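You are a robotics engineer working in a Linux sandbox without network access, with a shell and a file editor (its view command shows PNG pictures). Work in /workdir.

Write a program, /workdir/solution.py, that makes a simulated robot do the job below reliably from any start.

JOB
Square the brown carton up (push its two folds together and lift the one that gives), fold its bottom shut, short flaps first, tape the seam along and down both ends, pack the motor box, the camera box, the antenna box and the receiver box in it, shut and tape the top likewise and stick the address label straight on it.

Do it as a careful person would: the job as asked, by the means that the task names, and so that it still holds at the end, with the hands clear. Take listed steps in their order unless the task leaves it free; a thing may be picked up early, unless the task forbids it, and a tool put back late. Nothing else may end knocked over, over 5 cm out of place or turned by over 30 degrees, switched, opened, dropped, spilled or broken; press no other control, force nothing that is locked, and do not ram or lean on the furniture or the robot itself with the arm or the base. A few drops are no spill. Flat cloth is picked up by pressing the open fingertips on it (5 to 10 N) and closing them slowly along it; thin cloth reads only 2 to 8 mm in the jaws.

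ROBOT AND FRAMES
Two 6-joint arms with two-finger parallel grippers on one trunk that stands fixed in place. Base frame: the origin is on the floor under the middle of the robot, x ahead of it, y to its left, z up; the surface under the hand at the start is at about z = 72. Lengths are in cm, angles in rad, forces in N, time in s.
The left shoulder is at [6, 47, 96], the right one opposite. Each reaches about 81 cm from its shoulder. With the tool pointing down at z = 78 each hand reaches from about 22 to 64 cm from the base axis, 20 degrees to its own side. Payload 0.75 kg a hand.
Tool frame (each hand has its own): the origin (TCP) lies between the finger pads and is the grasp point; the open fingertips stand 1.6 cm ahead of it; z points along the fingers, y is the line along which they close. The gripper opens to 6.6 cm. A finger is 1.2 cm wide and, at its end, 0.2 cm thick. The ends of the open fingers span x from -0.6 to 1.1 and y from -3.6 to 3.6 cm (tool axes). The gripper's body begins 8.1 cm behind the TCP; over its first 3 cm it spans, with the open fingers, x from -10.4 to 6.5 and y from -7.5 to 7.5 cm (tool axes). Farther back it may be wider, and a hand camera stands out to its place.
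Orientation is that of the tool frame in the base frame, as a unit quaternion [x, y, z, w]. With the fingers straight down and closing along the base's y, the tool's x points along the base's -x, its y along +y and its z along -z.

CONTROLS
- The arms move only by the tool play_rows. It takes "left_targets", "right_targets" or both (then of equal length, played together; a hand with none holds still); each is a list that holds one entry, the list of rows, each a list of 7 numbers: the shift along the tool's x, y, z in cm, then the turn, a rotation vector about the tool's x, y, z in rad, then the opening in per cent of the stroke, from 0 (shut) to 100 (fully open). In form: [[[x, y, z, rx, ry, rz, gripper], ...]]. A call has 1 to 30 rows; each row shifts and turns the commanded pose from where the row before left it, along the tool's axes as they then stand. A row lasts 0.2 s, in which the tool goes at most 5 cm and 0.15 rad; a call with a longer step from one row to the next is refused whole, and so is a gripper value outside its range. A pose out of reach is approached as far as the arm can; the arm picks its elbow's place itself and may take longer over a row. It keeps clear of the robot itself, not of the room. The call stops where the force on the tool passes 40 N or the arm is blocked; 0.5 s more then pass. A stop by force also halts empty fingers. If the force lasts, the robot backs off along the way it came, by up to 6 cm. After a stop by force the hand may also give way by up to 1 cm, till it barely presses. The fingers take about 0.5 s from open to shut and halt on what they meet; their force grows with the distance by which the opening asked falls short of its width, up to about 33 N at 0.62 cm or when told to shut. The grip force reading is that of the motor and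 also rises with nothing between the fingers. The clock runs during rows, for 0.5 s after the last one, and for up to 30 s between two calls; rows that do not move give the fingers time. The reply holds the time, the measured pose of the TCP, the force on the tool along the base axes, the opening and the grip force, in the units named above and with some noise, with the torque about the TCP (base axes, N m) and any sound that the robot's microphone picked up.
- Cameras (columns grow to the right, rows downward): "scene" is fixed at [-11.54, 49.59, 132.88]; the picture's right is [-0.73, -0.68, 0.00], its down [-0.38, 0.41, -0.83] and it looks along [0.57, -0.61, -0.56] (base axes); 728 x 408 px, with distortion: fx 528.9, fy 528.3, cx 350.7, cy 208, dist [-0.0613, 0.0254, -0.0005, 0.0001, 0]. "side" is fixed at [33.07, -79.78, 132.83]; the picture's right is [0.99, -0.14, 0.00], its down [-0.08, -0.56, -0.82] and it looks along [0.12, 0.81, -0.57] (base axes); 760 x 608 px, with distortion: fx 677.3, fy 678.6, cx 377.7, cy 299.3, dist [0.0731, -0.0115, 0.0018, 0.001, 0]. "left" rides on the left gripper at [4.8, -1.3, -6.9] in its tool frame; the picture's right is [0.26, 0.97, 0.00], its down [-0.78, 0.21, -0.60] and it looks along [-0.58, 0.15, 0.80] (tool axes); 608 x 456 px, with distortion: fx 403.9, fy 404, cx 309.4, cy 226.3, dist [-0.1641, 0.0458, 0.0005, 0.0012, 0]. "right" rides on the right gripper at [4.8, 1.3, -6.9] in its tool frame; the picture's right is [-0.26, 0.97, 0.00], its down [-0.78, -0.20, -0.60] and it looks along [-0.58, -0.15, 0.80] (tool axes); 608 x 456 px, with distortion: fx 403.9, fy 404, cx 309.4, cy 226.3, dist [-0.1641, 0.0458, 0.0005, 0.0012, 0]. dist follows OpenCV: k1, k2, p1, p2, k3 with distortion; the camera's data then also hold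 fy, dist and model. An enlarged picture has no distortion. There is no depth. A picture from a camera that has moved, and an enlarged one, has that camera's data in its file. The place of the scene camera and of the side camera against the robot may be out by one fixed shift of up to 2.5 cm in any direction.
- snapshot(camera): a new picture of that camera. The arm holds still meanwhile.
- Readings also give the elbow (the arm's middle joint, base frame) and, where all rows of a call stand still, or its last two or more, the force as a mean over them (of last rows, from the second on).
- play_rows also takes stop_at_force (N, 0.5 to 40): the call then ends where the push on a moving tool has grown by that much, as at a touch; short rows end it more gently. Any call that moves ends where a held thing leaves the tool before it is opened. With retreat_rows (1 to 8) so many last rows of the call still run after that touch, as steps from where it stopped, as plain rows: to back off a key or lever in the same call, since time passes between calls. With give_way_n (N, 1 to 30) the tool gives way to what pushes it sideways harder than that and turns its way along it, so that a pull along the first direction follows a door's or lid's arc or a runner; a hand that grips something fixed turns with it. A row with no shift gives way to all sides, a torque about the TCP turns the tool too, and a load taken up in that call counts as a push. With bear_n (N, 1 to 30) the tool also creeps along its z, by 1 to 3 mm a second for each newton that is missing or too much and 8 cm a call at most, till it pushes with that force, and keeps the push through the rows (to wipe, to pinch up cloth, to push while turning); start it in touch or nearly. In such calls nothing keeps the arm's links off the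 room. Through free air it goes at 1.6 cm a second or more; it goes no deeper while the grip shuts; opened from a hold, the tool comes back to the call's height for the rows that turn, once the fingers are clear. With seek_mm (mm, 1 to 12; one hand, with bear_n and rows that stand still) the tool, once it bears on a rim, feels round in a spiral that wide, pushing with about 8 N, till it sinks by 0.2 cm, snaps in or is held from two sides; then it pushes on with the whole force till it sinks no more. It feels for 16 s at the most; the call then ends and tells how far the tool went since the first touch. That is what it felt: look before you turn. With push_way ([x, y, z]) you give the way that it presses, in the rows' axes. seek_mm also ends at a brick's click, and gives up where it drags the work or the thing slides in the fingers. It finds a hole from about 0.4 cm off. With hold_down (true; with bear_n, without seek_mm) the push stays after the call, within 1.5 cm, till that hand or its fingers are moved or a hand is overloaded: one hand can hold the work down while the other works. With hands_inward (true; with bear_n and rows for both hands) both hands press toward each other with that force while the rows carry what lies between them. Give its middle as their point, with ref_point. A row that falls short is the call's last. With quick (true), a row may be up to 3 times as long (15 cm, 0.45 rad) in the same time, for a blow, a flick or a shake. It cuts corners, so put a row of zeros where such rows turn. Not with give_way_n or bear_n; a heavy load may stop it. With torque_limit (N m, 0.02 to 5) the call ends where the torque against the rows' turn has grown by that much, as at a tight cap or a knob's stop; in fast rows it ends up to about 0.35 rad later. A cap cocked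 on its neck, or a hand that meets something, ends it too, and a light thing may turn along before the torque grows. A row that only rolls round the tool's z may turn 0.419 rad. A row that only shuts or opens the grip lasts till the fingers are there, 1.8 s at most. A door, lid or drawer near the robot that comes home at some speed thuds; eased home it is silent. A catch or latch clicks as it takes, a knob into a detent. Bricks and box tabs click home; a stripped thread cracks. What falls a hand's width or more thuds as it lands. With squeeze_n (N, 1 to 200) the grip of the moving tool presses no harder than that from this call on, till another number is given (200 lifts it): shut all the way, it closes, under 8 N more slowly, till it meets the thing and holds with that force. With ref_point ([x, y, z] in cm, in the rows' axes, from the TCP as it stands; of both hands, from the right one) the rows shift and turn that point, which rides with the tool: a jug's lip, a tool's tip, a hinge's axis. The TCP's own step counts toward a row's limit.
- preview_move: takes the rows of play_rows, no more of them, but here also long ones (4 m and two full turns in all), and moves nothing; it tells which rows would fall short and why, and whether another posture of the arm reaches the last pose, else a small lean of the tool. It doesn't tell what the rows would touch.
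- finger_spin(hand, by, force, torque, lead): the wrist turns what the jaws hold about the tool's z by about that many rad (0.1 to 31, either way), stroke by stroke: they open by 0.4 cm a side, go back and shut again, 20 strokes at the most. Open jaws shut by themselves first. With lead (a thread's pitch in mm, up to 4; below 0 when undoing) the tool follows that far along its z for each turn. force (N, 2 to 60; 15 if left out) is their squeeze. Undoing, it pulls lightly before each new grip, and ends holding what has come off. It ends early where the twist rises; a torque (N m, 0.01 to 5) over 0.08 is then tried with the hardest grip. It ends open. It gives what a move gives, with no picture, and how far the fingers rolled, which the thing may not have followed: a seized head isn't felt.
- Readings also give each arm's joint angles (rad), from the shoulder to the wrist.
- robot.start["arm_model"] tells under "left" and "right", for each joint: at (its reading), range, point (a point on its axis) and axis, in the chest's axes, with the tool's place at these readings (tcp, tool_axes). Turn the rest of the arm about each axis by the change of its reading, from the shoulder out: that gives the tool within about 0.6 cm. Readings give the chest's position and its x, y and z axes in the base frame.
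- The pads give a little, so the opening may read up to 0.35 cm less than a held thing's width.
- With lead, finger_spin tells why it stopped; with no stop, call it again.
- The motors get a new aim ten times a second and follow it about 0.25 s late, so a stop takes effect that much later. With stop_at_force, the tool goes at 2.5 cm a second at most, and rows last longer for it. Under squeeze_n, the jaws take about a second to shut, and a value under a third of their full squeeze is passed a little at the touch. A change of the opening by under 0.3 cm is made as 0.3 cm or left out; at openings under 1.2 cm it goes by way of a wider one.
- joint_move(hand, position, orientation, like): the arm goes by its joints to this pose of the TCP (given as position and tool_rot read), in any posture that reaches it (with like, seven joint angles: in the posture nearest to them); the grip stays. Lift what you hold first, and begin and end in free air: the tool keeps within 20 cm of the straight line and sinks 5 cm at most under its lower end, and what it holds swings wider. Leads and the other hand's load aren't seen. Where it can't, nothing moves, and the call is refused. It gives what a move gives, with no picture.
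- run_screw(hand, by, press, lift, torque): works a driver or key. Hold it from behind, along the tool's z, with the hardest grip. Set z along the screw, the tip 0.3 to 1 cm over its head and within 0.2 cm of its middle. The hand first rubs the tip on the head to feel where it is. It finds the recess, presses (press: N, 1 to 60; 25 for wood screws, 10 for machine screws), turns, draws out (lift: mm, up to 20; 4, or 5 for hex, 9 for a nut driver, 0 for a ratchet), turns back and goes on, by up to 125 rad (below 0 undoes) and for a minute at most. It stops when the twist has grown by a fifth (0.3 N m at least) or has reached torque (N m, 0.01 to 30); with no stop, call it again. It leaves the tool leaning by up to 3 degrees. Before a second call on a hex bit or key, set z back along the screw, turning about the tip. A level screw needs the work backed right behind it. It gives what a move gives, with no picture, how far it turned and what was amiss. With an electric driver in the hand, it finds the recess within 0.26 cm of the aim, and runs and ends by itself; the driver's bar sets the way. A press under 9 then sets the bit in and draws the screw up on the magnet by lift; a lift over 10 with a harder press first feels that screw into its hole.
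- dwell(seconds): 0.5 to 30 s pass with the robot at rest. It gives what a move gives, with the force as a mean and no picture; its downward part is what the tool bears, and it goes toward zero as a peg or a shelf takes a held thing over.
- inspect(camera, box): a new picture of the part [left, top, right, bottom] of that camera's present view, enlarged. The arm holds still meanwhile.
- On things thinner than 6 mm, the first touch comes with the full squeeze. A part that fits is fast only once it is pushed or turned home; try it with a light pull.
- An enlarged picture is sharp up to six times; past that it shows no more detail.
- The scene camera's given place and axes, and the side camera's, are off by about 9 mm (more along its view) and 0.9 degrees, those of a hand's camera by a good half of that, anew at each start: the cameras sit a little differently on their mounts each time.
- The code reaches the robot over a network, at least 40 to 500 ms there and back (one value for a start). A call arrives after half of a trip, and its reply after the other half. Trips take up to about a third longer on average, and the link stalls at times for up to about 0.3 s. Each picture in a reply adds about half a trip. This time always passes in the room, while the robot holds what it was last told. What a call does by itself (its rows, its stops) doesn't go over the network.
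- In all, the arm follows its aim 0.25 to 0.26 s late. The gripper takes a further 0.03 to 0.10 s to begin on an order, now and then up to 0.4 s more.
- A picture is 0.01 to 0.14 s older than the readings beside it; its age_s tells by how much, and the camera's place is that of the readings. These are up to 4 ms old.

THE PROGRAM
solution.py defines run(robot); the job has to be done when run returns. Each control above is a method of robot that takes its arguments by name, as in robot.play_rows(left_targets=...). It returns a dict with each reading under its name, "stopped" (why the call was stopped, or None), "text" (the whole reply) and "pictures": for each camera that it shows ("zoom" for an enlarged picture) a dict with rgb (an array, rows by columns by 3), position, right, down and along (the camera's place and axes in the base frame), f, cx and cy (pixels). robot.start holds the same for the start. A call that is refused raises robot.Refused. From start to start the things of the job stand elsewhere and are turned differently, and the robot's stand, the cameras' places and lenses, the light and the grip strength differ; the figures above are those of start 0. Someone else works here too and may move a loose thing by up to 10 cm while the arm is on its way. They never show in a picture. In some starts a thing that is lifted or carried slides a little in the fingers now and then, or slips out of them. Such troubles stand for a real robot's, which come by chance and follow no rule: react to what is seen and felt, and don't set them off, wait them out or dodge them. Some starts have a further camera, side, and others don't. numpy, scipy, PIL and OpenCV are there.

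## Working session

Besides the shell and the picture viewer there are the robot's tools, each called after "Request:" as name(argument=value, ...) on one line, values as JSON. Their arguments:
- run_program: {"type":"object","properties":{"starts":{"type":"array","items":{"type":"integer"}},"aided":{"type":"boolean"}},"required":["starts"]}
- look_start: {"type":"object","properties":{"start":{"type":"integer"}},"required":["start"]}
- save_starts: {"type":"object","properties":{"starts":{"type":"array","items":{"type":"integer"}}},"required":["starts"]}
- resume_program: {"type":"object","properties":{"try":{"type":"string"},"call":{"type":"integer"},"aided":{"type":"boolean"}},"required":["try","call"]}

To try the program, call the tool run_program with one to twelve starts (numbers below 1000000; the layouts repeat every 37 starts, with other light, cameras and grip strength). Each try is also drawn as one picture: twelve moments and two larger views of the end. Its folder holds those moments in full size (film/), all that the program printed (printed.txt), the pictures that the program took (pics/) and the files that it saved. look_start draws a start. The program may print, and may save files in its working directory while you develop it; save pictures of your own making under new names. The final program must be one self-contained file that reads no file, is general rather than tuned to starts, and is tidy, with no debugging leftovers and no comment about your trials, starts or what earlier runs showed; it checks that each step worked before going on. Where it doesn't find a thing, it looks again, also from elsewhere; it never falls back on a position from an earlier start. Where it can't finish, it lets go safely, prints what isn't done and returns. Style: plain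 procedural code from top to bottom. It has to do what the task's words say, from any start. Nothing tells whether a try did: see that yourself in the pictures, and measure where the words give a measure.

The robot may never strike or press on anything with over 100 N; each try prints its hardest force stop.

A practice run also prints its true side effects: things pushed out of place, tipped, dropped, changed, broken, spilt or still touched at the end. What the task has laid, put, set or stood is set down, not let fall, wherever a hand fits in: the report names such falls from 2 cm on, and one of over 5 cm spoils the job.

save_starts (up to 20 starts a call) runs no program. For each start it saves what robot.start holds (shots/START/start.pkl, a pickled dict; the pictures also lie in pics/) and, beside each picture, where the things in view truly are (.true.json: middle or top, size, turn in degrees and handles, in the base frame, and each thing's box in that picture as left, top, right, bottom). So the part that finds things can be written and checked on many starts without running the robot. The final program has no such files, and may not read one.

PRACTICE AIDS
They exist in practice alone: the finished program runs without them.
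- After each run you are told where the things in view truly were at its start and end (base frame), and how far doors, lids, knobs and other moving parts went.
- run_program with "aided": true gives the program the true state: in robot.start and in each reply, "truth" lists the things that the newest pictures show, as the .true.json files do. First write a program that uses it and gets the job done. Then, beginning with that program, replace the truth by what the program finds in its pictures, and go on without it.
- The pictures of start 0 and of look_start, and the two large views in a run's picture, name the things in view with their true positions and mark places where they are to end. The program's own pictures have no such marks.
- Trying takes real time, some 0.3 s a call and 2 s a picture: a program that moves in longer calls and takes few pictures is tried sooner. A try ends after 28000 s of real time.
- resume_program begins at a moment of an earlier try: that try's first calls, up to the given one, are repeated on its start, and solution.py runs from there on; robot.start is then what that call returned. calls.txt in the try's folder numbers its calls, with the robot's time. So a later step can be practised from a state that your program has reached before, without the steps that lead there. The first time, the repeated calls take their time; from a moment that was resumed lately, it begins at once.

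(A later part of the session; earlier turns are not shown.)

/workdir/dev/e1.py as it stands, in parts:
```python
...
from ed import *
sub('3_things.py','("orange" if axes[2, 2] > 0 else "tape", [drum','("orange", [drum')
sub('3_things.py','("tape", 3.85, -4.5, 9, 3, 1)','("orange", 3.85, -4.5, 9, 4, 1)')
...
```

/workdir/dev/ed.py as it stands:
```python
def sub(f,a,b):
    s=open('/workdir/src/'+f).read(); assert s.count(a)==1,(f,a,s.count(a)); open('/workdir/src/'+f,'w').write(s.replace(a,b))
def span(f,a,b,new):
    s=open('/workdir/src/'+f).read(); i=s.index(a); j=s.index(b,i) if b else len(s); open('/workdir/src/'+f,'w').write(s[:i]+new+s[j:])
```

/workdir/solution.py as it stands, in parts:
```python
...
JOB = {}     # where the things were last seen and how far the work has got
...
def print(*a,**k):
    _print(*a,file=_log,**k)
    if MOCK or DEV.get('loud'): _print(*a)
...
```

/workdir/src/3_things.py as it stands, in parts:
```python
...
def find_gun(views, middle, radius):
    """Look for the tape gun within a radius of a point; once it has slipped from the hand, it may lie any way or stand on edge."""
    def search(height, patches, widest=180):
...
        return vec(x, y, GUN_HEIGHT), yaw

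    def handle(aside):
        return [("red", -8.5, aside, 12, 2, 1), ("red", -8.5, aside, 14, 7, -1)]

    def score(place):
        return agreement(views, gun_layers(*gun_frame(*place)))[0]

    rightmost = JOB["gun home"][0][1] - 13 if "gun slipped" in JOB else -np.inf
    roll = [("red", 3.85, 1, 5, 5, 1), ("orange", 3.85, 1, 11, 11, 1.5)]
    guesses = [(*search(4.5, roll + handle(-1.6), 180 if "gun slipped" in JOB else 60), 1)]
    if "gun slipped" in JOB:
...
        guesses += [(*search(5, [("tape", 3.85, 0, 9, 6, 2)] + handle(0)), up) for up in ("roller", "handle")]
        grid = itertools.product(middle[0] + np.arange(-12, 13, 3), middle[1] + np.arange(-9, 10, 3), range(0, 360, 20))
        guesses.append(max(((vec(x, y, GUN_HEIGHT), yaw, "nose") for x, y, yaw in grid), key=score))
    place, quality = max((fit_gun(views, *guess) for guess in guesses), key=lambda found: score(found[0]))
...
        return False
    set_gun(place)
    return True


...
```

Request:
run_program(starts=[29,23,18,5], aided=true)

```text
start 29: the program ran to its end; ended at 158 s after 63 calls; force stops 0; side effects: none; picture: runs/156_start29/film.png
truly, at the start (base frame, cm): brown carton middle [40.0, -5.9, 72.2], turned -66.0 degrees; motor box middle [32.7, 23.3, 74.0], turned -11.0 degrees; brown carton inside top [36.0, -7.7, 79.8], turned -66.0 degrees; camera box middle [51.3, 15.0, 73.8], turned -97.0 degrees; antenna box middle [43.5, 19.6, 73.4], turned 68.0 degrees; receiver box middle [32.7, 12.5, 73.2], turned -14.0 degrees; address label middle [63.3, 15.8, 79.5], turned -75.0 degrees; brown carton left bottom flap middle [30.8, -6.2, 72.8], turned to 0.0 degrees (shut 90.0, open 0.0); brown carton front bottom flap middle [31.9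, -9.5, 72.2], turned to 0.0 degrees (shut 90.0, open 0.0); brown carton left top flap middle [46.3, 0.8, 72.8], turned to 0.0 degrees (shut 90.0, open 0.0); brown carton left wall middle [38.6, -2.7, 72.8], turned to 2.0 degrees (shut 90.0, open 0.0); brown carton front top flap middle [48.1, -2.2, 72.2], turned to 0.0 degrees (shut 90.0, open 0.0); brown carton back bottom flap middle [38.1, -23.2, 73.1], turned to 0.0 degrees (shut 90.0, open 0.0); label feeder middle [67.0, 16.8, 75.7], turned -75.0 degrees; brown carton back wall middle [46.2, -19.6, 73.1], turned to 178.0 degrees (shut 90.0, open 0.0); brown carton back top flap middle [54.3, -15.9, 73.1], turned to 0.0 degrees (shut 90.0, open 0.0)
truly, at the end (base frame, cm): brown carton middle [40.0, -5.9, 72.2], turned -66.0 degrees; motor box middle [32.7, 23.3, 74.0], turned -11.0 degrees; brown carton inside top [36.0, -7.7, 79.8], turned -66.0 degrees; camera box middle [51.3, 15.0, 73.8], turned -97.0 degrees; antenna box middle [43.5, 19.6, 73.4], turned 68.0 degrees; receiver box middle [32.7, 12.5, 73.2], turned -14.0 degrees; address label middle [63.3, 15.8, 79.5], turned -75.0 degrees; red tape gun middle [37.5, -47.1, 74.9], turned -42.0 degrees; power lead middle [33.2, -69.2, 72.3]; brown carton right bottom flap middle [39.9, -26.2, 72.4], turned to -0.0 degrees (shut 90.0, open 0.0); power lead middle [40.0, -69.2, 72.3]; brown carton back bottom flap middle [38.1, -23.2, 73.1], turned to 0.0 degrees (shut 90.0, open 0.0); power lead middle [46.8, -69.2, 72.3]; power plug middle [31.5, -79.5, 72.6], turned -91.0 degrees; brown carton back wall middle [46.2, -19.6, 73.1], turned to 178.0 degrees (shut 90.0, open 0.0); power plug middle [34.9, -79.5, 72.6], turned -88.0 degrees
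truly, parts that move: brown carton left bottom flap turns from 90 (shut) to 0 (open) degrees: 0 at the start, 0 to 0 on the way, 0 at the end; brown carton front bottom flap turns from 90 (shut) to 0 (open) degrees: 0 at the start, 0 to 0 on the way, 0 at the end; brown carton left top flap turns from 90 (shut) to 0 (open) degrees: 0 at the start, 0 to 0 on the way, 0 at the end; brown carton left wall turns from 90 (shut) to 0 (open) degrees: 2 at the start, 2 to 2 on the way, 2 at the end; brown carton front top flap turns from 90 (shut) to 0 (open) degrees: 0 at the start, 0 to 0 on the way, 0 at the end; brown carton back bottom flap turns from 90 (shut) to 0 (open) degrees: 0 at the start, 0 to 0 on the way, 0 at the end; brown carton back wall turns from 90 (shut) to 0 (open) degrees: 178 at the start, 178 to 178 on the way, 178 at the end; brown carton back top flap turns from 90 (shut) to 0 (open) degrees: 0 at the start, 0 to 0 on the way, 0 at the end
@ dropped C
 @ find True ['1:q0.53 t1234', '-1:q0.10 t487', 'roller:q0.60 t5231', 'handle:q0.69 t5879', 'nose:q0.11 t59'] [ 39. -42.] -15 handle true [38.9, -41.7, 76.8] -16.0 90
 @ tipped [37.5, -47.1, 74.9] 0
 @ GAVE UP bench end

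END locate_gun1 t 157.0 calls 63 real 150

start 23: the program ran to its end; ended at 141 s after 62 calls; force stops 0; side effects: none; picture: runs/156_start23/film.png
truly, at the start (base frame, cm): brown carton middle [40.9, -8.5, 72.2], turned -88.0 degrees; motor box middle [29.8, 15.4, 74.0], turned 173.0 degrees; brown carton inside top [36.4, -8.7, 79.8], turned -88.0 degrees; camera box middle [21.9, 5.2, 73.8], turned 88.0 degrees; antenna box middle [29.1, 25.0, 73.4], turned -85.0 degrees; receiver box middle [45.6, 7.9, 73.2], turned 157.0 degrees; address label middle [47.6, 21.3, 79.5], turned -101.0 degrees; brown carton left wall middle [40.8, -5.0, 72.8], turned to 2.0 degrees (shut 90.0, open 0.0); brown carton left bottom flap middle [32.3, -5.4, 72.8], turned to 0.0 degrees (shut 90.0, open 0.0); brown carton front bottom flap middle [32.0, -8.9, 72.2], turned to 0.0 degrees (shut 90.0, open 0.0); brown carton left top flap middle [49.2, -4.6, 72.8], turned to 0.0 degrees (shut 90.0, open 0.0); brown carton front top flap middle [49.8, -8.1, 72.2], turned to 0.0 degrees (shut 90.0, open 0.0); brown carton back wall middle [41.5, -23.5, 73.1], turned to 178.0 degrees (shut 90.0, open 0.0); brown carton back bottom flap middle [32.6, -23.9, 73.1], turned to 0.0 degrees (shut 90.0, open 0.0); brown carton back top flap middle [50.4, -23.1, 73.1], turned to 0.0 degrees (shut 90.0, open 0.0); brown carton right wall middle [41.7, -27.0, 72.4], turned to 2.0 degrees (shut 90.0, open 0.0)
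truly, at the end (base frame, cm): motor box middle [29.8, 15.4, 74.0], turned 173.0 degrees; brown carton inside top [36.4, -8.7, 79.8], turned -88.0 degrees; camera box middle [21.9, 5.2, 73.8], turned 88.0 degrees; antenna box middle [29.1, 25.0, 73.4], turned -85.0 degrees; receiver box middle [45.6, 7.9, 73.2], turned 157.0 degrees; address label middle [47.6, 21.3, 79.5], turned -101.0 degrees; red tape gun middle [45.8, -52.6, 74.9], turned 46.0 degrees; power lead middle [36.8, -69.2, 72.3]; power lead middle [30.0, -69.2, 72.3]; power plug middle [38.5, -79.5, 72.6], turned -88.0 degrees; power plug middle [35.1, -79.5, 72.6], turned -91.0 degrees; power plug middle [31.7, -79.5, 72.6], turned -88.0 degrees; power lead middle [23.2, -69.2, 72.3]; power plug middle [28.3, -79.5, 72.6], turned -91.0 degrees; power plug middle [24.9, -79.5, 72.6], turned -88.0 degrees; power plug middle [21.5, -79.5, 72.6], turned -91.0 degrees
truly, parts that move: brown carton left wall turns from 90 (shut) to 0 (open) degrees: 2 at the start, 2 to 2 on the way, 2 at the end; brown carton left bottom flap turns from 90 (shut) to 0 (open) degrees: 0 at the start, 0 to 0 on the way, 0 at the end; brown carton front bottom flap turns from 90 (shut) to 0 (open) degrees: 0 at the start, 0 to 0 on the way, 0 at the end; brown carton left top flap turns from 90 (shut) to 0 (open) degrees: 0 at the start, 0 to 0 on the way, 0 at the end; brown carton front top flap turns from 90 (shut) to 0 (open) degrees: 0 at the start, 0 to 0 on the way, 0 at the end; brown carton back wall turns from 90 (shut) to 0 (open) degrees: 178 at the start, 178 to 178 on the way, 178 at the end; brown carton back bottom flap turns from 90 (shut) to 0 (open) degrees: 0 at the start, 0 to 0 on the way, 0 at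 the end; brown carton back top flap turns from 90 (shut) to 0 (open) degrees: 0 at the start, 0 to 0 on the way, 0 at the end
@ dropped C
 @ find True ['1:q-0.03 t-349', '-1:q0.02 t159', 'roller:q-0.22 t-1727', 'handle:q-0.05 t-380', 'nose:q0.50 t5678'] [ 42. -44.] 23 nose true [42.0, -43.3, 80.7] 12.0 90
 @ tipped [45.8, -52.6, 74.9] 0
 @ GAVE UP bench end

END locate_gun1 t 140.7 calls 62 real 150

start 18: the program ran to its end; ended at 141 s after 58 calls; force stops 0; side effects: none; picture: runs/156_start18/film.png
truly, at the start (base frame, cm): brown carton middle [41.5, -1.5, 72.2], turned -90.0 degrees; motor box middle [36.5, 33.3, 74.0], turned 87.0 degrees; brown carton inside top [37.0, -1.5, 79.8], turned -90.0 degrees; camera box middle [29.5, 20.0, 73.8], turned -96.0 degrees; antenna box middle [44.6, 27.9, 73.4], turned 112.0 degrees; receiver box middle [38.5, 18.8, 73.2], turned -4.0 degrees; address label middle [51.8, 27.0, 79.5], turned -90.0 degrees; brown carton left bottom flap middle [33.0, 2.0, 72.8], turned to 0.0 degrees (shut 90.0, open 0.0); label feeder middle [55.6, 27.0, 75.7], turned -90.0 degrees; brown carton front bottom flap middle [32.6, -1.5, 72.2], turned to 0.0 degrees (shut 90.0, open 0.0); brown carton left wall middle [41.5, 2.0, 72.8], turned to 2.0 degrees (shut 90.0, open 0.0); brown carton back bottom flap middle [32.6, -16.5, 73.1], turned to 0.0 degrees (shut 90.0, open 0.0); brown carton back wall middle [41.5, -16.5, 73.1], turned to 178.0 degrees (shut 90.0, open 0.0); brown carton left top flap middle [50.0, 2.0, 72.8], turned to 0.0 degrees (shut 90.0, open 0.0); brown carton front top flap middle [50.4, -1.5, 72.2], turned to 0.0 degrees (shut 90.0, open 0.0); brown carton back top flap middle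 [50.4, -16.5, 73.1], turned to 0.0 degrees (shut 90.0, open 0.0)
truly, at the end (base frame, cm): brown carton middle [41.4, -0.7, 72.6], turned -90.0 degrees; motor box middle [36.5, 33.3, 74.0], turned 87.0 degrees; brown carton inside top [37.0, -1.0, 80.2], turned -90.0 degrees; camera box middle [29.5, 20.0, 73.8], turned -96.0 degrees; antenna box middle [44.6, 27.9, 73.4], turned 112.0 degrees; receiver box middle [38.5, 18.8, 73.2], turned -4.0 degrees; address label middle [51.8, 27.0, 79.5], turned -90.0 degrees; red tape gun middle [31.3, -28.0, 75.5], turned -81.0 degrees; brown carton back bottom flap middle [32.6, -15.7, 72.9], turned to 0.4 degrees (shut 90.0, open 0.0); brown carton back wall middle [41.5, -15.7, 72.9], turned to 178.0 degrees (shut 90.0, open 0.0); brown carton back top flap middle [50.3, -15.7, 72.9], turned to 0.0 degrees (shut 90.0, open 0.0); brown carton front bottom flap middle [32.5, -0.7, 72.6], turned to 0.0 degrees (shut 90.0, open 0.0); power lead middle [35.0, -64.2, 72.3]; power lead middle [28.2, -64.2, 72.3]; power lead middle [41.8, -64.2, 72.3]; brown carton left bottom flap middle [32.9, 2.8, 73.3], turned to 0.0 degrees (shut 90.0, open 0.0)
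truly, parts that move: brown carton left bottom flap turns from 90 (shut) to 0 (open) degrees: 0 at the start, 0 to 0 on the way, 0 at the end; brown carton front bottom flap turns from 90 (shut) to 0 (open) degrees: 0 at the start, 0 to 0 on the way, 0 at the end; brown carton left wall turns from 90 (shut) to 0 (open) degrees: 2 at the start, 2 to 2 on the way, 2 at the end; brown carton back bottom flap turns from 90 (shut) to 0 (open) degrees: 0 at the start, 0 to 0.4 on the way, 0.4 at the end; brown carton back wall turns from 90 (shut) to 0 (open) degrees: 178 at the start, 178 to 178 on the way, 178 at the end; brown carton left top flap turns from 90 (shut) to 0 (open) degrees: 0 at the start, 0 to 0 on the way, 0 at the end; brown carton front top flap turns from 90 (shut) to 0 (open) degrees: 0 at the start, 0 to 0 on the way, 0 at the end; brown carton back top flap turns from 90 (shut) to 0 (open) degrees: 0 at the start, 0 to 0 on the way, 0 at the end
@ dropped B
 @ find True ['1:q0.03 t203', '-1:q0.26 t916', 'roller:q0.65 t3857', 'handle:q0.78 t4577', 'nose:q0.20 t3134'] [ 39. -27.] -73 handle true [38.8, -26.4, 77.2] -77.0 90
 @ nudged expect [ 33. -29.] -73 cpu 0
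 @ tipped [31.3, -28.0, 75.5] 2
 @ GAVE UP bench end

END locate_gun1 t 140.7 calls 58 real 149

start 5: the program ran to its end; ended at 160 s after 65 calls; force stops 0; side effects: none; picture: runs/156_start5/film.png
truly, at the start (base frame, cm): motor box middle [30.5, 15.8, 74.0], turned 39.0 degrees; brown carton inside top [45.1, -13.2, 79.8], turned -109.0 degrees; camera box middle [29.2, -1.0, 73.8], turned 134.0 degrees; antenna box middle [36.1, 7.7, 73.4], turned 168.0 degrees; receiver box middle [49.4, 8.2, 73.2], turned -25.0 degrees; address label middle [60.1, 8.6, 79.5], turned -108.0 degrees; brown carton back bottom flap middle [35.9, -25.9, 73.1], turned to 0.0 degrees (shut 90.0, open 0.0); brown carton back wall middle [44.3, -28.8, 73.1], turned to 178.0 degrees (shut 90.0, open 0.0); brown carton right bottom flap middle [35.2, -29.3, 72.4], turned to -0.0 degrees (shut 90.0, open 0.0); brown carton front bottom flap middle [40.9, -11.7, 72.2], turned to 0.0 degrees (shut 90.0, open 0.0); brown carton left bottom flap middle [42.4, -8.5, 72.8], turned to 0.0 degrees (shut 90.0, open 0.0); brown carton back top flap middle [52.7, -31.8, 73.1], turned to 0.0 degrees (shut 90.0, open 0.0); brown carton left wall middle [50.5, -11.4, 72.8], turned to 2.0 degrees (shut 90.0, open 0.0); brown carton front top flap middle [57.7, -17.6, 72.2], turned to 0.0 degrees (shut 90.0, open 0.0); brown carton left top flap middle [58.5, -14.2, 72.8], turned to 0.0 degrees (shut 90.0, open 0.0); carton leaflet middle [76.5, -29.9, 85.3], turned -91.0 degrees
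truly, at the end (base frame, cm): brown carton middle [49.3, -14.7, 72.2], turned -109.0 degrees; motor box middle [30.5, 15.8, 74.0], turned 39.0 degrees; brown carton inside top [45.1, -13.2, 79.8], turned -109.0 degrees; camera box middle [29.2, -1.0, 73.8], turned 134.0 degrees; antenna box middle [36.1, 7.7, 73.4], turned 168.0 degrees; receiver box middle [49.4, 8.2, 73.2], turned -25.0 degrees; address label middle [60.1, 8.6, 79.5], turned -108.0 degrees; red tape gun middle [42.4, -62.0, 74.9], turned 4.0 degrees; power lead middle [35.0, -79.2, 72.3]; power lead middle [41.8, -79.2, 72.3]; power lead middle [28.2, -79.2, 72.3]; power plug middle [36.7, -89.5, 72.6], turned -88.0 degrees; power plug middle [40.1, -89.5, 72.6], turned -91.0 degrees; power plug middle [33.3, -89.5, 72.6], turned -91.0 degrees; power plug middle [43.5, -89.5, 72.6], turned -88.0 degrees; power plug middle [29.9, -89.5, 72.6], turned -88.0 degrees
truly, parts that move: brown carton back bottom flap turns from 90 (shut) to 0 (open) degrees: 0 at the start, 0 to 0 on the way, 0 at the end; brown carton back wall turns from 90 (shut) to 0 (open) degrees: 178 at the start, 178 to 178 on the way, 178 at the end; brown carton right bottom flap turns from 90 (shut) to 0 (open) degrees: -0 at the start, -0 to -0 on the way, -0 at the end; brown carton front bottom flap turns from 90 (shut) to 0 (open) degrees: 0 at the start, 0 to 0 on the way, 0 at the end; brown carton left bottom flap turns from 90 (shut) to 0 (open) degrees: 0 at the start, 0 to 0 on the way, 0 at the end; brown carton back top flap turns from 90 (shut) to 0 (open) degrees: 0 at the start, 0 to 0 on the way, 0 at the end; brown carton left wall turns from 90 (shut) to 0 (open) degrees: 2 at the start, 2 to 2 on the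 way, 2 at the end; brown carton front top flap turns from 90 (shut) to 0 (open) degrees: 0 at the start, 0 to 0 on the way, 0 at the end
@ dropped C
 @ find True ['1:q-0.03 t-362', '-1:q0.19 t1520', 'roller:q0.63 t6542', 'handle:q0.71 t7256', 'nose:q-0.08 t-198'] [ 39. -57.] 39 handle true [38.4, -57.1, 76.9] 38.0 90
 @ tipped [42.4, -62.0, 74.9] 0
 @ GAVE UP bench end

END locate_gun1 t 159.4 calls 65 real 152
```

```bash
cd /workdir; python3 - <<'E'
import sys; sys.path.insert(0,'dev')
from ed import *
sub('3_things.py','JOB["gun home"][0][1] - 13 if','min(JOB["gun home"][0][1] - 13, middle[1] - 4) if')
E
dev/mk; cp -r src bak/src_2224; cp solution.py bak/final_157.py; python3 -m pyflakes solution.py 2>&1 | head; grep -n "see(\|DEV\|open(\|truth\|print(" solution.py; awk 'length>150' solution.py | wc -l; wc -l solution.py; sed -n '/^def find_gun/,/^def find_leaflet/p' solution.py; python3 -c "import solution"; ls runs | grep -o "start10[3-9][0-9]" | sort -u | tr '\n' ' '
```

```text
final build 2299 lines; 2 prints
22:23:33
python3.13: No module named pyflakes
2253:            print(f"{step.__name__.replace('_', ' ')}: {trouble}")
2298:        print(f"Stopped, because {trouble}. Not done: {', '.join(name for name, _ in steps) or 'going to rest'}.")
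1
2298 solution.py
def find_gun(views, middle, radius):
    """Look for the tape gun within a radius of a point; once it has slipped from the hand, it may lie any way or stand on edge."""
    def search(height, patches, widest=180):
        x, y, yaw = spot(views, TABLE + height, patches, middle, radius, range(-widest, widest, 5), rightmost)
        return vec(x, y, GUN_HEIGHT), yaw

    def handle(aside):
        return [("red", -8.5, aside, 12, 2, 1), ("red", -8.5, aside, 14, 7, -1)]

    def score(place):
        return agreement(views, gun_layers(*gun_frame(*place)))[0]

    rightmost = min(JOB["gun home"][0][1] - 13, middle[1] - 4) if "gun slipped" in JOB else -np.inf
    roll = [("red", 3.85, 1, 5, 5, 1), ("orange", 3.85, 1, 11, 11, 1.5)]
    guesses = [(*search(4.5, roll + handle(-1.6), 180 if "gun slipped" in JOB else 60), 1)]
    if "gun slipped" in JOB:
        guesses.append((*search(4.5, [("red", 3.85, -3.3, 4, 2, 0.5), ("orange", 3.85, -4.5, 9, 4, 1)] + handle(1.6)), -1))
        guesses += [(*search(5, [("tape", 3.85, 0, 9, 6, 2)] + handle(0)), up) for up in ("roller", "handle")]
        grid = itertools.product(middle[0] + np.arange(-12, 13, 3), middle[1] + np.arange(-9, 10, 3), range(0, 360, 20))
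        guesses.append(max(((vec(x, y, GUN_HEIGHT), yaw, "nose") for x, y, yaw in grid), key=score))
    place, quality = max((fit_gun(views, *guess) for guess in guesses), key=lambda found: score(found[0]))
    if quality < (0.25 if place[2] == "nose" else 0.4) or not in_view(views, gun_parts(*gun_frame(*place))[:2]):
        return False
    set_gun(place)
    return True


def find_leaflet(points):
start1030 start1031 start1032 start1033 start1034 start1035 start1039 start1043 start1049 start1050 start1057 
```

```bash
cd /workdir; awk 'length>150 {print NR": "length": "$0}' solution.py; python3 - <<'E'
import ast,builtins,re
s=open('solution.py').read(); t=ast.parse(s)
top=[n.name for n in t.body if isinstance(n,ast.FunctionDef)]
print('unused',[n for n in top if len(re.findall(r'\b'+n+r'\b',s))<2], 'dups',[n for n in set(top) if top.count(n)>1])
import solution,dis,types
def walk(c):
    for i in dis.get_instructions(c):
        if i.opname=='LOAD_GLOBAL' and not hasattr(solution,i.argval) and not hasattr(builtins,i.argval): print('undefined',c.co_name,i.argval)
    for k in c.co_consts:
        if isinstance(k,types.CodeType): walk(k)
walk(compile(s,'s','exec'))
E
```

```text
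2087: 155:             poses = [label_pose(label_place(way[0]) + rise * Z, JOB["carton"]["yaw"], way[1], skew, roll, back) for back, rise in ((0, 2), (4, 2), (0, 8))]
unused [] dups []
```

```bash
cd /workdir; python3 - <<'E'
import sys; sys.path.insert(0,'dev')
from ed import *
sub('9b_label.py','way[1], skew, roll, back) for back, rise in ((0, 2), (4, 2), (0, 8))]','way[1], skew, roll, back)\n                     for back, rise in ((0, 2), (4, 2), (0, 8))]')
E
dev/mk; cp solution.py bak/final_157.py; python3 -c "import solution"
```

```text
final build 2300 lines; 2 prints
22:23:57
```

Request:
run_program(starts=[1036,1037,1038,1040,1041,1042,1044,1045,1046,1047,1048,1051])

```text
start 1036: the program ran to its end; ended at 1386 s after 656 calls; force stops 0; side effects: none; picture: runs/157_start1036/film.png
truly, at the start (base frame, cm): brown carton middle [44.3, -10.8, 72.2], turned -108.0 degrees; motor box middle [37.4, 23.9, 74.0], turned 157.0 degrees; brown carton inside top [40.1, -9.4, 79.8], turned -108.0 degrees; camera box middle [31.3, 6.9, 73.8], turned 117.0 degrees; antenna box middle [46.6, 22.0, 73.4], turned -79.0 degrees; receiver box middle [41.0, 9.2, 73.2], turned 88.0 degrees; address label middle [56.1, 13.2, 79.5], turned -66.0 degrees; brown carton left bottom flap middle [37.3, -4.9, 72.8], turned to 0.0 degrees (shut 90.0, open 0.0); brown carton front bottom flap middle [35.9, -8.1, 72.2], turned to 0.0 degrees (shut 90.0, open 0.0); brown carton back bottom flap middle [31.3, -22.4, 73.1], turned to 0.0 degrees (shut 90.0, open 0.0); brown carton left wall middle [45.4, -7.5, 72.8], turned to 2.0 degrees (shut 90.0, open 0.0); brown carton back wall middle [39.8, -25.1, 73.1], turned to 178.0 degrees (shut 90.0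, open 0.0); brown carton right bottom flap middle [30.6, -25.8, 72.4], turned to -0.0 degrees (shut 90.0, open 0.0); label feeder middle [59.6, 14.8, 75.7], turned -66.0 degrees; brown carton right wall middle [38.7, -28.4, 72.4], turned to 2.0 degrees (shut 90.0, open 0.0); brown carton left top flap middle [53.5, -10.1, 72.8], turned to 0.0 degrees (shut 90.0, open 0.0)
truly, at the end (base frame, cm): brown carton middle [45.0, -9.2, 77.2], turned -89.0 degrees; motor box middle [41.4, -7.8, 74.6], turned -92.0 degrees; brown carton inside top [37.3, -9.4, 72.8], turned -89.0 degrees; camera box middle [34.0, -8.1, 74.4], turned -87.0 degrees; antenna box middle [40.7, -15.4, 74.1], turned -94.0 degrees; receiver box middle [34.7, -15.1, 73.9], turned 89.0 degrees; address label middle [34.0, -9.0, 82.5], turned -179.0 degrees; brown carton right top flap middle [37.4, -16.9, 81.8], turned to 91.3 degrees (shut 90.0, open 0.0); brown carton right wall middle [37.5, -20.7, 77.2], turned to 89.0 degrees (shut 90.0, open 0.0); red tape gun middle [50.8, -50.0, 74.9], turned -6.0 degrees; brown carton back top flap middle [33.5, -9.7, 82.3], turned to 90.4 degrees (shut 90.0, open 0.0); brown carton front top flap middle [41.2, -9.3, 82.3], turned to 90.4 degrees (shut 90.0, open 0.0); brown carton back wall middle [29.7, -9.8, 77.2], turned to 91.0 degrees (shut 90.0, open 0.0)
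truly, parts that move: brown carton left bottom flap turns from 90 (shut) to 0 (open) degrees: 0 at the start, 0 to 172 on the way, 89.7 at the end; brown carton front bottom flap turns from 90 (shut) to 0 (open) degrees: 0 at the start, 0 to 90.5 on the way, 90 at the end; brown carton back bottom flap turns from 90 (shut) to 0 (open) degrees: 0 at the start, 0 to 90.5 on the way, 90 at the end; brown carton left wall turns from 90 (shut) to 0 (open) degrees: 2 at the start, 2 to 135 on the way, 89 at the end; brown carton back wall turns from 90 (shut) to 0 (open) degrees: 178 at the start, 45 to 178 on the way, 91 at the end; brown carton right bottom flap turns from 90 (shut) to 0 (open) degrees: -0 at the start, -0 to 172 on the way, 89.7 at the end; brown carton right wall turns from 90 (shut) to 0 (open) degrees: 2 at the start, 2 to 135 on the way, 89 at the end; brown carton left top flap turns from 90 (shut) to 0 (open) degrees: 0 at the start, 0 to 172 on the way, 94.2 at the end

start 1037: the program ran to its end; ended at 1523 s after 644 calls; force stops 0; side effects: none; picture: runs/157_start1037/film.png
truly, at the start (base frame, cm): brown carton middle [46.5, -6.5, 72.2], turned -90.0 degrees; motor box middle [34.1, 19.4, 74.0], turned 47.0 degrees; brown carton inside top [42.0, -6.5, 79.8], turned -90.0 degrees; camera box middle [34.8, 11.1, 73.8], turned 24.0 degrees; antenna box middle [46.1, 22.4, 73.4], turned 35.0 degrees; receiver box middle [49.9, 8.8, 73.2], turned -102.0 degrees; address label middle [56.8, 22.0, 79.5], turned -90.0 degrees; brown carton back bottom flap middle [37.6, -21.5, 73.1], turned to 0.0 degrees (shut 90.0, open 0.0); brown carton front bottom flap middle [37.6, -6.5, 72.2], turned to 0.0 degrees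 (shut 90.0, open 0.0); brown carton back wall middle [46.5, -21.5, 73.1], turned to 178.0 degrees (shut 90.0, open 0.0); brown carton left bottom flap middle [38.0, -3.0, 72.8], turned to 0.0 degrees (shut 90.0, open 0.0); brown carton right bottom flap middle [38.0, -25.0, 72.4], turned to -0.0 degrees (shut 90.0, open 0.0); brown carton left wall middle [46.5, -3.0, 72.8], turned to 2.0 degrees (shut 90.0, open 0.0); brown carton right wall middle [46.5, -25.0, 72.4], turned to 2.0 degrees (shut 90.0, open 0.0); brown carton back top flap middle [55.4, -21.5, 73.1], turned to 0.0 degrees (shut 90.0, open 0.0); brown carton front top flap middle [55.4, -6.5, 72.2], turned to 0.0 degrees (shut 90.0, open 0.0)
truly, at the end (base frame, cm): brown carton middle [46.9, -9.3, 77.2], turned -87.0 degrees; motor box middle [42.7, -7.7, 74.6], turned -90.0 degrees; brown carton inside top [39.2, -9.7, 72.8], turned -87.0 degrees; camera box middle [35.7, -8.7, 74.3], turned -88.0 degrees; antenna box middle [42.7, -15.2, 74.1], turned -86.0 degrees; receiver box middle [36.0, -15.2, 73.9], turned -92.0 degrees; address label middle [36.1, -9.3, 82.5], turned -178.0 degrees; brown carton right top flap middle [39.6, -17.1, 81.8], turned to 91.1 degrees (shut 90.0, open 0.0); brown carton right wall middle [39.8, -20.9, 77.2], turned to 89.7 degrees (shut 90.0, open 0.0); red tape gun middle [50.0, -47.6, 74.9], turned 4.0 degrees; brown carton back top flap middle [35.4, -9.9, 82.3], turned to 90.4 degrees (shut 90.0, open 0.0); brown carton front top flap middle [43.1, -9.5, 82.3], turned to 90.3 degrees (shut 90.0, open 0.0); brown carton right bottom flap middle [39.6, -17.1, 72.5], turned to 89.7 degrees (shut 90.0, open 0.0); brown carton back wall middle [31.5, -10.1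, 77.2], turned to 90.3 degrees (shut 90.0, open 0.0); label feeder middle [60.6, 22.0, 75.7], turned -90.0 degrees
truly, parts that move: brown carton back bottom flap turns from 90 (shut) to 0 (open) degrees: 0 at the start, 0 to 90.8 on the way, 90 at the end; brown carton front bottom flap turns from 90 (shut) to 0 (open) degrees: 0 at the start, 0 to 90.8 on the way, 90 at the end; brown carton back wall turns from 90 (shut) to 0 (open) degrees: 178 at the start, 45 to 178 on the way, 90.3 at the end; brown carton left bottom flap turns from 90 (shut) to 0 (open) degrees: 0 at the start, 0 to 172 on the way, 89.7 at the end; brown carton right bottom flap turns from 90 (shut) to 0 (open) degrees: -0 at the start, -0 to 172 on the way, 89.7 at the end; brown carton left wall turns from 90 (shut) to 0 (open) degrees: 2 at the start, 2 to 135 on the way, 89.7 at the end; brown carton right wall turns from 90 (shut) to 0 (open) degrees: 2 at the start, 2 to 135 on the way, 89.7 at the end; brown carton back top flap turns from 90 (shut) to 0 (open) degrees: 0 at the start, -66.5 to 90.6 on the way, 90.4 at the end

start 1038: the program ran to its end; ended at 1367 s after 659 calls; force stops 0; side effects: none; picture: runs/157_start1038/film.png
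truly, at the start (base frame, cm): brown carton middle [41.5, -11.5, 72.2], turned -90.0 degrees; motor box middle [30.5, 19.5, 74.0], turned -86.0 degrees; brown carton inside top [37.0, -11.5, 79.8], turned -90.0 degrees; camera box middle [28.0, 12.7, 73.8], turned 6.0 degrees; antenna box middle [42.2, 23.3, 73.4], turned 20.0 degrees; receiver box middle [47.1, 4.9, 73.2], turned 104.0 degrees; address label middle [51.8, 17.0, 79.5], turned -90.0 degrees; brown carton left bottom flap middle [33.0, -8.0, 72.8], turned to 0.0 degrees (shut 90.0, open 0.0); brown carton front bottom flap middle [32.6, -11.5, 72.2], turned to 0.0 degrees (shut 90.0, open 0.0); brown carton left wall middle [41.5, -8.0, 72.8], turned to 2.0 degrees (shut 90.0, open 0.0); brown carton back bottom flap middle [32.6, -26.5, 73.1], turned to 0.0 degrees (shut 90.0, open 0.0); brown carton back wall middle [41.5, -26.5, 73.1], turned to 178.0 degrees (shut 90.0, open 0.0); brown carton left top flap middle [50.0, -8.0, 72.8], turned to 0.0 degrees (shut 90.0, open 0.0); brown carton front top flap middle [50.4, -11.5, 72.2], turned to 0.0 degrees (shut 90.0, open 0.0); brown carton back top flap middle [50.4, -26.5, 73.1], turned to 0.0 degrees (shut 90.0, open 0.0); label feeder middle [55.6, 17.0, 75.7], turned -90.0 degrees
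truly, at the end (base frame, cm): brown carton middle [46.1, -12.5, 77.2], turned -86.0 degrees; motor box middle [42.6, -10.8, 74.6], turned 92.0 degrees; brown carton inside top [38.5, -12.9, 72.8], turned -86.0 degrees; camera box middle [35.2, -11.8, 74.3], turned -86.0 degrees; antenna box middle [43.4, -18.4, 74.1], turned -86.0 degrees; receiver box middle [36.5, -18.5, 73.9], turned 92.0 degrees; address label middle [34.6, -12.5, 82.5], turned -177.0 degrees; brown carton right top flap middle [38.9, -20.4, 81.8], turned to 91.5 degrees (shut 90.0, open 0.0); brown carton right wall middle [39.2, -24.2, 77.2], turned to 89.3 degrees (shut 90.0, open 0.0); brown carton back top flap middle [34.6, -13.4, 82.3], turned to 90.4 degrees (shut 90.0, open 0.0); red tape gun middle [45.1, -52.1, 74.9], turned 6.0 degrees; brown carton front top flap middle [42.3, -12.7, 82.3], turned to 90.4 degrees (shut 90.0, open 0.0); brown carton back wall middle [30.8, -13.6, 77.2], turned to 90.7 degrees (shut 90.0, open 0.0); brown carton left top flap middle [38.1, -5.7, 81.6], turned to 94.4 degrees (shut 90.0, open 0.0); brown carton back bottom flap middle [34.6, -13.4, 72.2], turned to 90.0 degrees (shut 90.0, open 0.0); label feeder middle [55.6, 17.0, 75.7], turned -90.0 degrees
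truly, parts that move: brown carton left bottom flap turns from 90 (shut) to 0 (open) degrees: 0 at the start, 0 to 172 on the way, 89.7 at the end; brown carton front bottom flap turns from 90 (shut) to 0 (open) degrees: 0 at the start, 0 to 90.7 on the way, 90 at the end; brown carton left wall turns from 90 (shut) to 0 (open) degrees: 2 at the start, 2 to 135 on the way, 89.3 at the end; brown carton back bottom flap turns from 90 (shut) to 0 (open) degrees: 0 at the start, 0 to 90.6 on the way, 90 at the end; brown carton back wall turns from 90 (shut) to 0 (open) degrees: 178 at the start, 45 to 178 on the way, 90.7 at the end; brown carton left top flap turns from 90 (shut) to 0 (open) degrees: 0 at the start, 0 to 172 on the way, 94.4 at the end; brown carton front top flap turns from 90 (shut) to 0 (open) degrees: 0 at the start, -66.2 to 90.6 on the way, 90.4 at the end; brown carton back top flap turns from 90 (shut) to 0 (open) degrees: 0 at the start, -66.7 to 90.5 on the way, 90.4 at the end

start 1040: the program ran to its end; ended at 1464 s after 720 calls; force stops 0; side effects: none; picture: runs/157_start1040/film.png
truly, at the start (base frame, cm): brown carton middle [46.4, -12.7, 72.2], turned -101.0 degrees; motor box middle [39.7, 24.0, 74.0], turned 100.0 degrees; brown carton inside top [42.0, -11.8, 79.8], turned -101.0 degrees; camera box middle [63.7, 9.4, 73.8], turned 94.0 degrees; antenna box middle [54.6, 8.3, 73.4], turned -168.0 degrees; receiver box middle [42.2, 11.5, 73.2], turned 96.0 degrees; address label middle [59.5, 24.2, 79.5], turned -91.0 degrees; brown carton front bottom flap middle [37.7, -11.0, 72.2], turned to 0.0 degrees (shut 90.0, open 0.0); brown carton left bottom flap middle [38.7, -7.6, 72.8], turned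 to 0.0 degrees (shut 90.0, open 0.0); brown carton back bottom flap middle [34.8, -25.7, 73.1], turned to 0.0 degrees (shut 90.0, open 0.0); brown carton right bottom flap middle [34.5, -29.2, 72.4], turned to -0.0 degrees (shut 90.0, open 0.0); brown carton left wall middle [47.1, -9.3, 72.8], turned to 2.0 degrees (shut 90.0, open 0.0); brown carton back wall middle [43.5, -27.4, 73.1], turned to 178.0 degrees (shut 90.0, open 0.0); brown carton right wall middle [42.8, -30.9, 72.4], turned to 2.0 degrees (shut 90.0, open 0.0); brown carton left top flap middle [55.4, -10.9, 72.8], turned to 0.0 degrees (shut 90.0, open 0.0); brown carton front top flap middle [55.1, -14.4, 72.2], turned to 0.0 degrees (shut 90.0, open 0.0)
truly, at the end (base frame, cm): brown carton middle [47.8, -9.6, 77.2], turned -87.0 degrees; motor box middle [43.7, -8.5, 74.5], turned 2.0 degrees; brown carton inside top [40.2, -10.0, 72.8], turned -87.0 degrees; camera box middle [36.4, -8.9, 74.4], turned -90.0 degrees; antenna box middle [43.7, -15.8, 74.1], turned 91.0 degrees; receiver box middle [37.6, -15.4, 73.9], turned 90.0 degrees; address label middle [36.4, -9.7, 82.5], turned -177.0 degrees; brown carton right top flap middle [40.5, -17.5, 81.8], turned to 91.6 degrees (shut 90.0, open 0.0); brown carton right wall middle [40.7, -21.3, 77.2], turned to 89.0 degrees (shut 90.0, open 0.0); brown carton back top flap middle [36.3, -10.4, 82.3], turned to 90.4 degrees (shut 90.0, open 0.0); brown carton front top flap middle [44.0, -9.8, 82.3], turned to 90.4 degrees (shut 90.0, open 0.0); red tape gun middle [58.0, -45.9, 74.9], turned -1.0 degrees; brown carton right bottom flap middle [40.5, -17.5, 72.5], turned to 89.7 degrees (shut 90.0, open 0.0); brown carton back wall middle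 [32.5, -10.6, 77.2], turned to 91.0 degrees (shut 90.0, open 0.0); label feeder middle [63.3, 24.1, 75.7], turned -91.0 degrees
truly, parts that move: brown carton front bottom flap turns from 90 (shut) to 0 (open) degrees: 0 at the start, 0 to 90.6 on the way, 90 at the end; brown carton left bottom flap turns from 90 (shut) to 0 (open) degrees: 0 at the start, 0 to 172 on the way, 89.7 at the end; brown carton back bottom flap turns from 90 (shut) to 0 (open) degrees: 0 at the start, 0 to 90.7 on the way, 90 at the end; brown carton right bottom flap turns from 90 (shut) to 0 (open) degrees: -0 at the start, -0 to 172 on the way, 89.7 at the end; brown carton left wall turns from 90 (shut) to 0 (open) degrees: 2 at the start, 2 to 135 on the way, 89 at the end; brown carton back wall turns from 90 (shut) to 0 (open) degrees: 178 at the start, 45 to 178 on the way, 91 at the end; brown carton right wall turns from 90 (shut) to 0 (open) degrees: 2 at the start, 2 to 135 on the way, 89 at the end; brown carton left top flap turns from 90 (shut) to 0 (open) degrees: 0 at the start, 0 to 172 on the way, 94.4 at the end
tape half: stopped in row 6 (right hand): the held thing left the tool; the commanded pose is now the measured one
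tape half: stopped in row 8 (right hand): the held thing left the tool; the commanded pose is now the measured one

start 1041: the program ran to its end; ended at 1476 s after 697 calls; force stops 0; side effects: none; picture: runs/157_start1041/film.png
truly, at the start (base frame, cm): brown carton middle [49.3, -14.7, 72.2], turned -109.0 degrees; motor box middle [30.5, 15.8, 74.0], turned 39.0 degrees; brown carton inside top [45.1, -13.2, 79.8], turned -109.0 degrees; camera box middle [29.2, -1.0, 73.8], turned 134.0 degrees; antenna box middle [36.1, 7.7, 73.4], turned 168.0 degrees; receiver box middle [49.4, 8.2, 73.2], turned -25.0 degrees; address label middle [60.1, 8.6, 79.5], turned -108.0 degrees; brown carton back wall middle [44.3, -28.8, 73.1], turned to 178.0 degrees (shut 90.0, open 0.0); brown carton back bottom flap middle [35.9, -25.9, 73.1], turned to 0.0 degrees (shut 90.0, open 0.0); brown carton right wall middle [43.2, -32.2, 72.4], turned to 2.0 degrees (shut 90.0, open 0.0); brown carton right bottom flap middle [35.2, -29.3, 72.4], turned to -0.0 degrees (shut 90.0, open 0.0); brown carton back top flap middle [52.7, -31.8, 73.1], turned to 0.0 degrees (shut 90.0, open 0.0); brown carton front bottom flap middle [40.9, -11.7, 72.2], turned to 0.0 degrees (shut 90.0, open 0.0); brown carton right top flap middle [51.2, -34.9, 72.4], turned to -0.0 degrees (shut 90.0, open 0.0); brown carton left wall middle [50.5, -11.4, 72.8], turned to 2.0 degrees (shut 90.0, open 0.0); brown carton left bottom flap middle [42.4, -8.5, 72.8], turned to 0.0 degrees (shut 90.0, open 0.0)
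truly, at the end (base frame, cm): brown carton middle [46.5, -9.0, 77.2], turned -87.0 degrees; motor box middle [42.8, -7.3, 74.6], turned -176.0 degrees; brown carton inside top [38.9, -9.4, 72.8], turned -87.0 degrees; antenna box middle [42.8, -15.0, 74.1], turned -91.0 degrees; receiver box middle [36.6, -15.4, 73.9], turned 94.0 degrees; address label middle [35.6, -8.8, 82.5], turned -178.0 degrees; brown carton right top flap middle [39.2, -16.9, 81.8], turned to 92.4 degrees (shut 90.0, open 0.0); brown carton right wall middle [39.5, -20.7, 77.2], turned to 88.9 degrees (shut 90.0, open 0.0); brown carton back top flap middle [35.0, -9.9, 82.3], turned to 90.5 degrees (shut 90.0, open 0.0); brown carton front top flap middle [42.7, -9.2, 82.3], turned to 90.5 degrees (shut 90.0, open 0.0); brown carton right bottom flap middle [39.2, -16.9, 72.5], turned to 89.7 degrees (shut 90.0, open 0.0); brown carton back wall middle [31.2, -10.2, 77.2], turned to 91.1 degrees (shut 90.0, open 0.0); red tape gun middle [49.0, -60.7, 74.9], turned -13.0 degrees
truly, parts that move: brown carton back wall turns from 90 (shut) to 0 (open) degrees: 178 at the start, 45 to 178 on the way, 91.1 at the end; brown carton back bottom flap turns from 90 (shut) to 0 (open) degrees: 0 at the start, 0 to 90.5 on the way, 90 at the end; brown carton right wall turns from 90 (shut) to 0 (open) degrees: 2 at the start, 2 to 135 on the way, 88.9 at the end; brown carton right bottom flap turns from 90 (shut) to 0 (open) degrees: -0 at the start, -0 to 172 on the way, 89.7 at the end; brown carton back top flap turns from 90 (shut) to 0 (open) degrees: 0 at the start, -69.1 to 90.6 on the way, 90.5 at the end; brown carton front bottom flap turns from 90 (shut) to 0 (open) degrees: 0 at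 the start, 0 to 90.5 on the way, 90 at the end; brown carton right top flap turns from 90 (shut) to 0 (open) degrees: -0 at the start, -0 to 147.2 on the way, 92.4 at the end; brown carton left wall turns from 90 (shut) to 0 (open) degrees: 2 at the start, 2 to 135 on the way, 88.9 at the end

start 1042: the program ran to its end; ended at 1347 s after 657 calls; force stops 0; side effects: none; picture: runs/157_start1042/film.png
truly, at the start (base frame, cm): motor box middle [33.6, 22.9, 74.0], turned -8.0 degrees; brown carton inside top [36.8, -9.8, 79.8], turned -54.0 degrees; camera box middle [36.2, 12.9, 73.8], turned 126.0 degrees; antenna box middle [47.3, 23.4, 73.4], turned -162.0 degrees; receiver box middle [51.4, 13.0, 73.2], turned -38.0 degrees; address label middle [61.7, 19.1, 79.5], turned -112.0 degrees; brown carton back bottom flap middle [42.0, -24.5, 73.1], turned to 0.0 degrees (shut 90.0, open 0.0); brown carton front bottom flap middle [33.2, -12.4, 72.2], turned to 0.0 degrees (shut 90.0, open 0.0); brown carton left bottom flap middle [31.5, -9.3, 72.8], turned to 0.0 degrees (shut 90.0, open 0.0); brown carton back wall middle [49.2, -19.3, 73.1], turned to 178.0 degrees (shut 90.0, open 0.0); brown carton left wall middle [38.4, -4.3, 72.8], turned to 2.0 degrees (shut 90.0, open 0.0); brown carton back top flap middle [56.4, -14.1, 73.1], turned to 0.0 degrees (shut 90.0, open 0.0); brown carton front top flap middle [47.6, -2.0, 72.2], turned to 0.0 degrees (shut 90.0, open 0.0); brown carton left top flap middle [45.2, 0.6, 72.8], turned to 0.0 degrees (shut 90.0, open 0.0); red tape gun middle [48.0, -43.2, 74.9], turned 6.0 degrees; label feeder middle [65.2, 17.7, 75.7], turned -112.0 degrees
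truly, at the end (base frame, cm): brown carton middle [47.0, -8.6, 77.2], turned -87.0 degrees; motor box middle [43.1, -7.6, 74.5], turned 179.0 degrees; brown carton inside top [39.3, -9.0, 72.8], turned -87.0 degrees; camera box middle [35.9, -7.8, 74.4], turned -87.0 degrees; antenna box middle [42.8, -14.9, 74.1], turned -90.0 degrees; receiver box middle [36.6, -14.5, 73.9], turned -88.0 degrees; address label middle [36.0, -8.5, 82.5], turned -176.0 degrees; brown carton right top flap middle [39.6, -16.4, 81.7], turned to 93.1 degrees (shut 90.0, open 0.0); brown carton right wall middle [39.8, -20.2, 77.2], turned to 89.3 degrees (shut 90.0, open 0.0); red tape gun middle [49.2, -43.0, 74.9], turned 7.0 degrees; brown carton back top flap middle [35.5, -9.3, 82.3], turned to 90.5 degrees (shut 90.0, open 0.0); brown carton front top flap middle [43.2, -8.8, 82.3], turned to 90.5 degrees (shut 90.0, open 0.0); brown carton back wall middle [31.7, -9.5, 77.2], turned to 90.7 degrees (shut 90.0, open 0.0)
truly, parts that move: brown carton back bottom flap turns from 90 (shut) to 0 (open) degrees: 0 at the start, 0 to 90.9 on the way, 90 at the end; brown carton front bottom flap turns from 90 (shut) to 0 (open) degrees: 0 at the start, 0 to 90.8 on the way, 90 at the end; brown carton left bottom flap turns from 90 (shut) to 0 (open) degrees: 0 at the start, 0 to 172 on the way, 89.7 at the end; brown carton back wall turns from 90 (shut) to 0 (open) degrees: 178 at the start, 45 to 178 on the way, 90.7 at the end; brown carton left wall turns from 90 (shut) to 0 (open) degrees: 2 at the start, 2 to 135 on the way, 89.3 at the end; brown carton back top flap turns from 90 (shut) to 0 (open) degrees: 0 at the start, -68.6 to 90.7 on the way, 90.5 at the end; brown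 carton front top flap turns from 90 (shut) to 0 (open) degrees: 0 at the start, -59.9 to 90.7 on the way, 90.5 at the end; brown carton left top flap turns from 90 (shut) to 0 (open) degrees: 0 at the start, 0 to 172 on the way, 96.1 at the end

start 1044: the program ran to its end; ended at 1426 s after 722 calls; force stops 0; side effects: none; picture: runs/157_start1044/film.png
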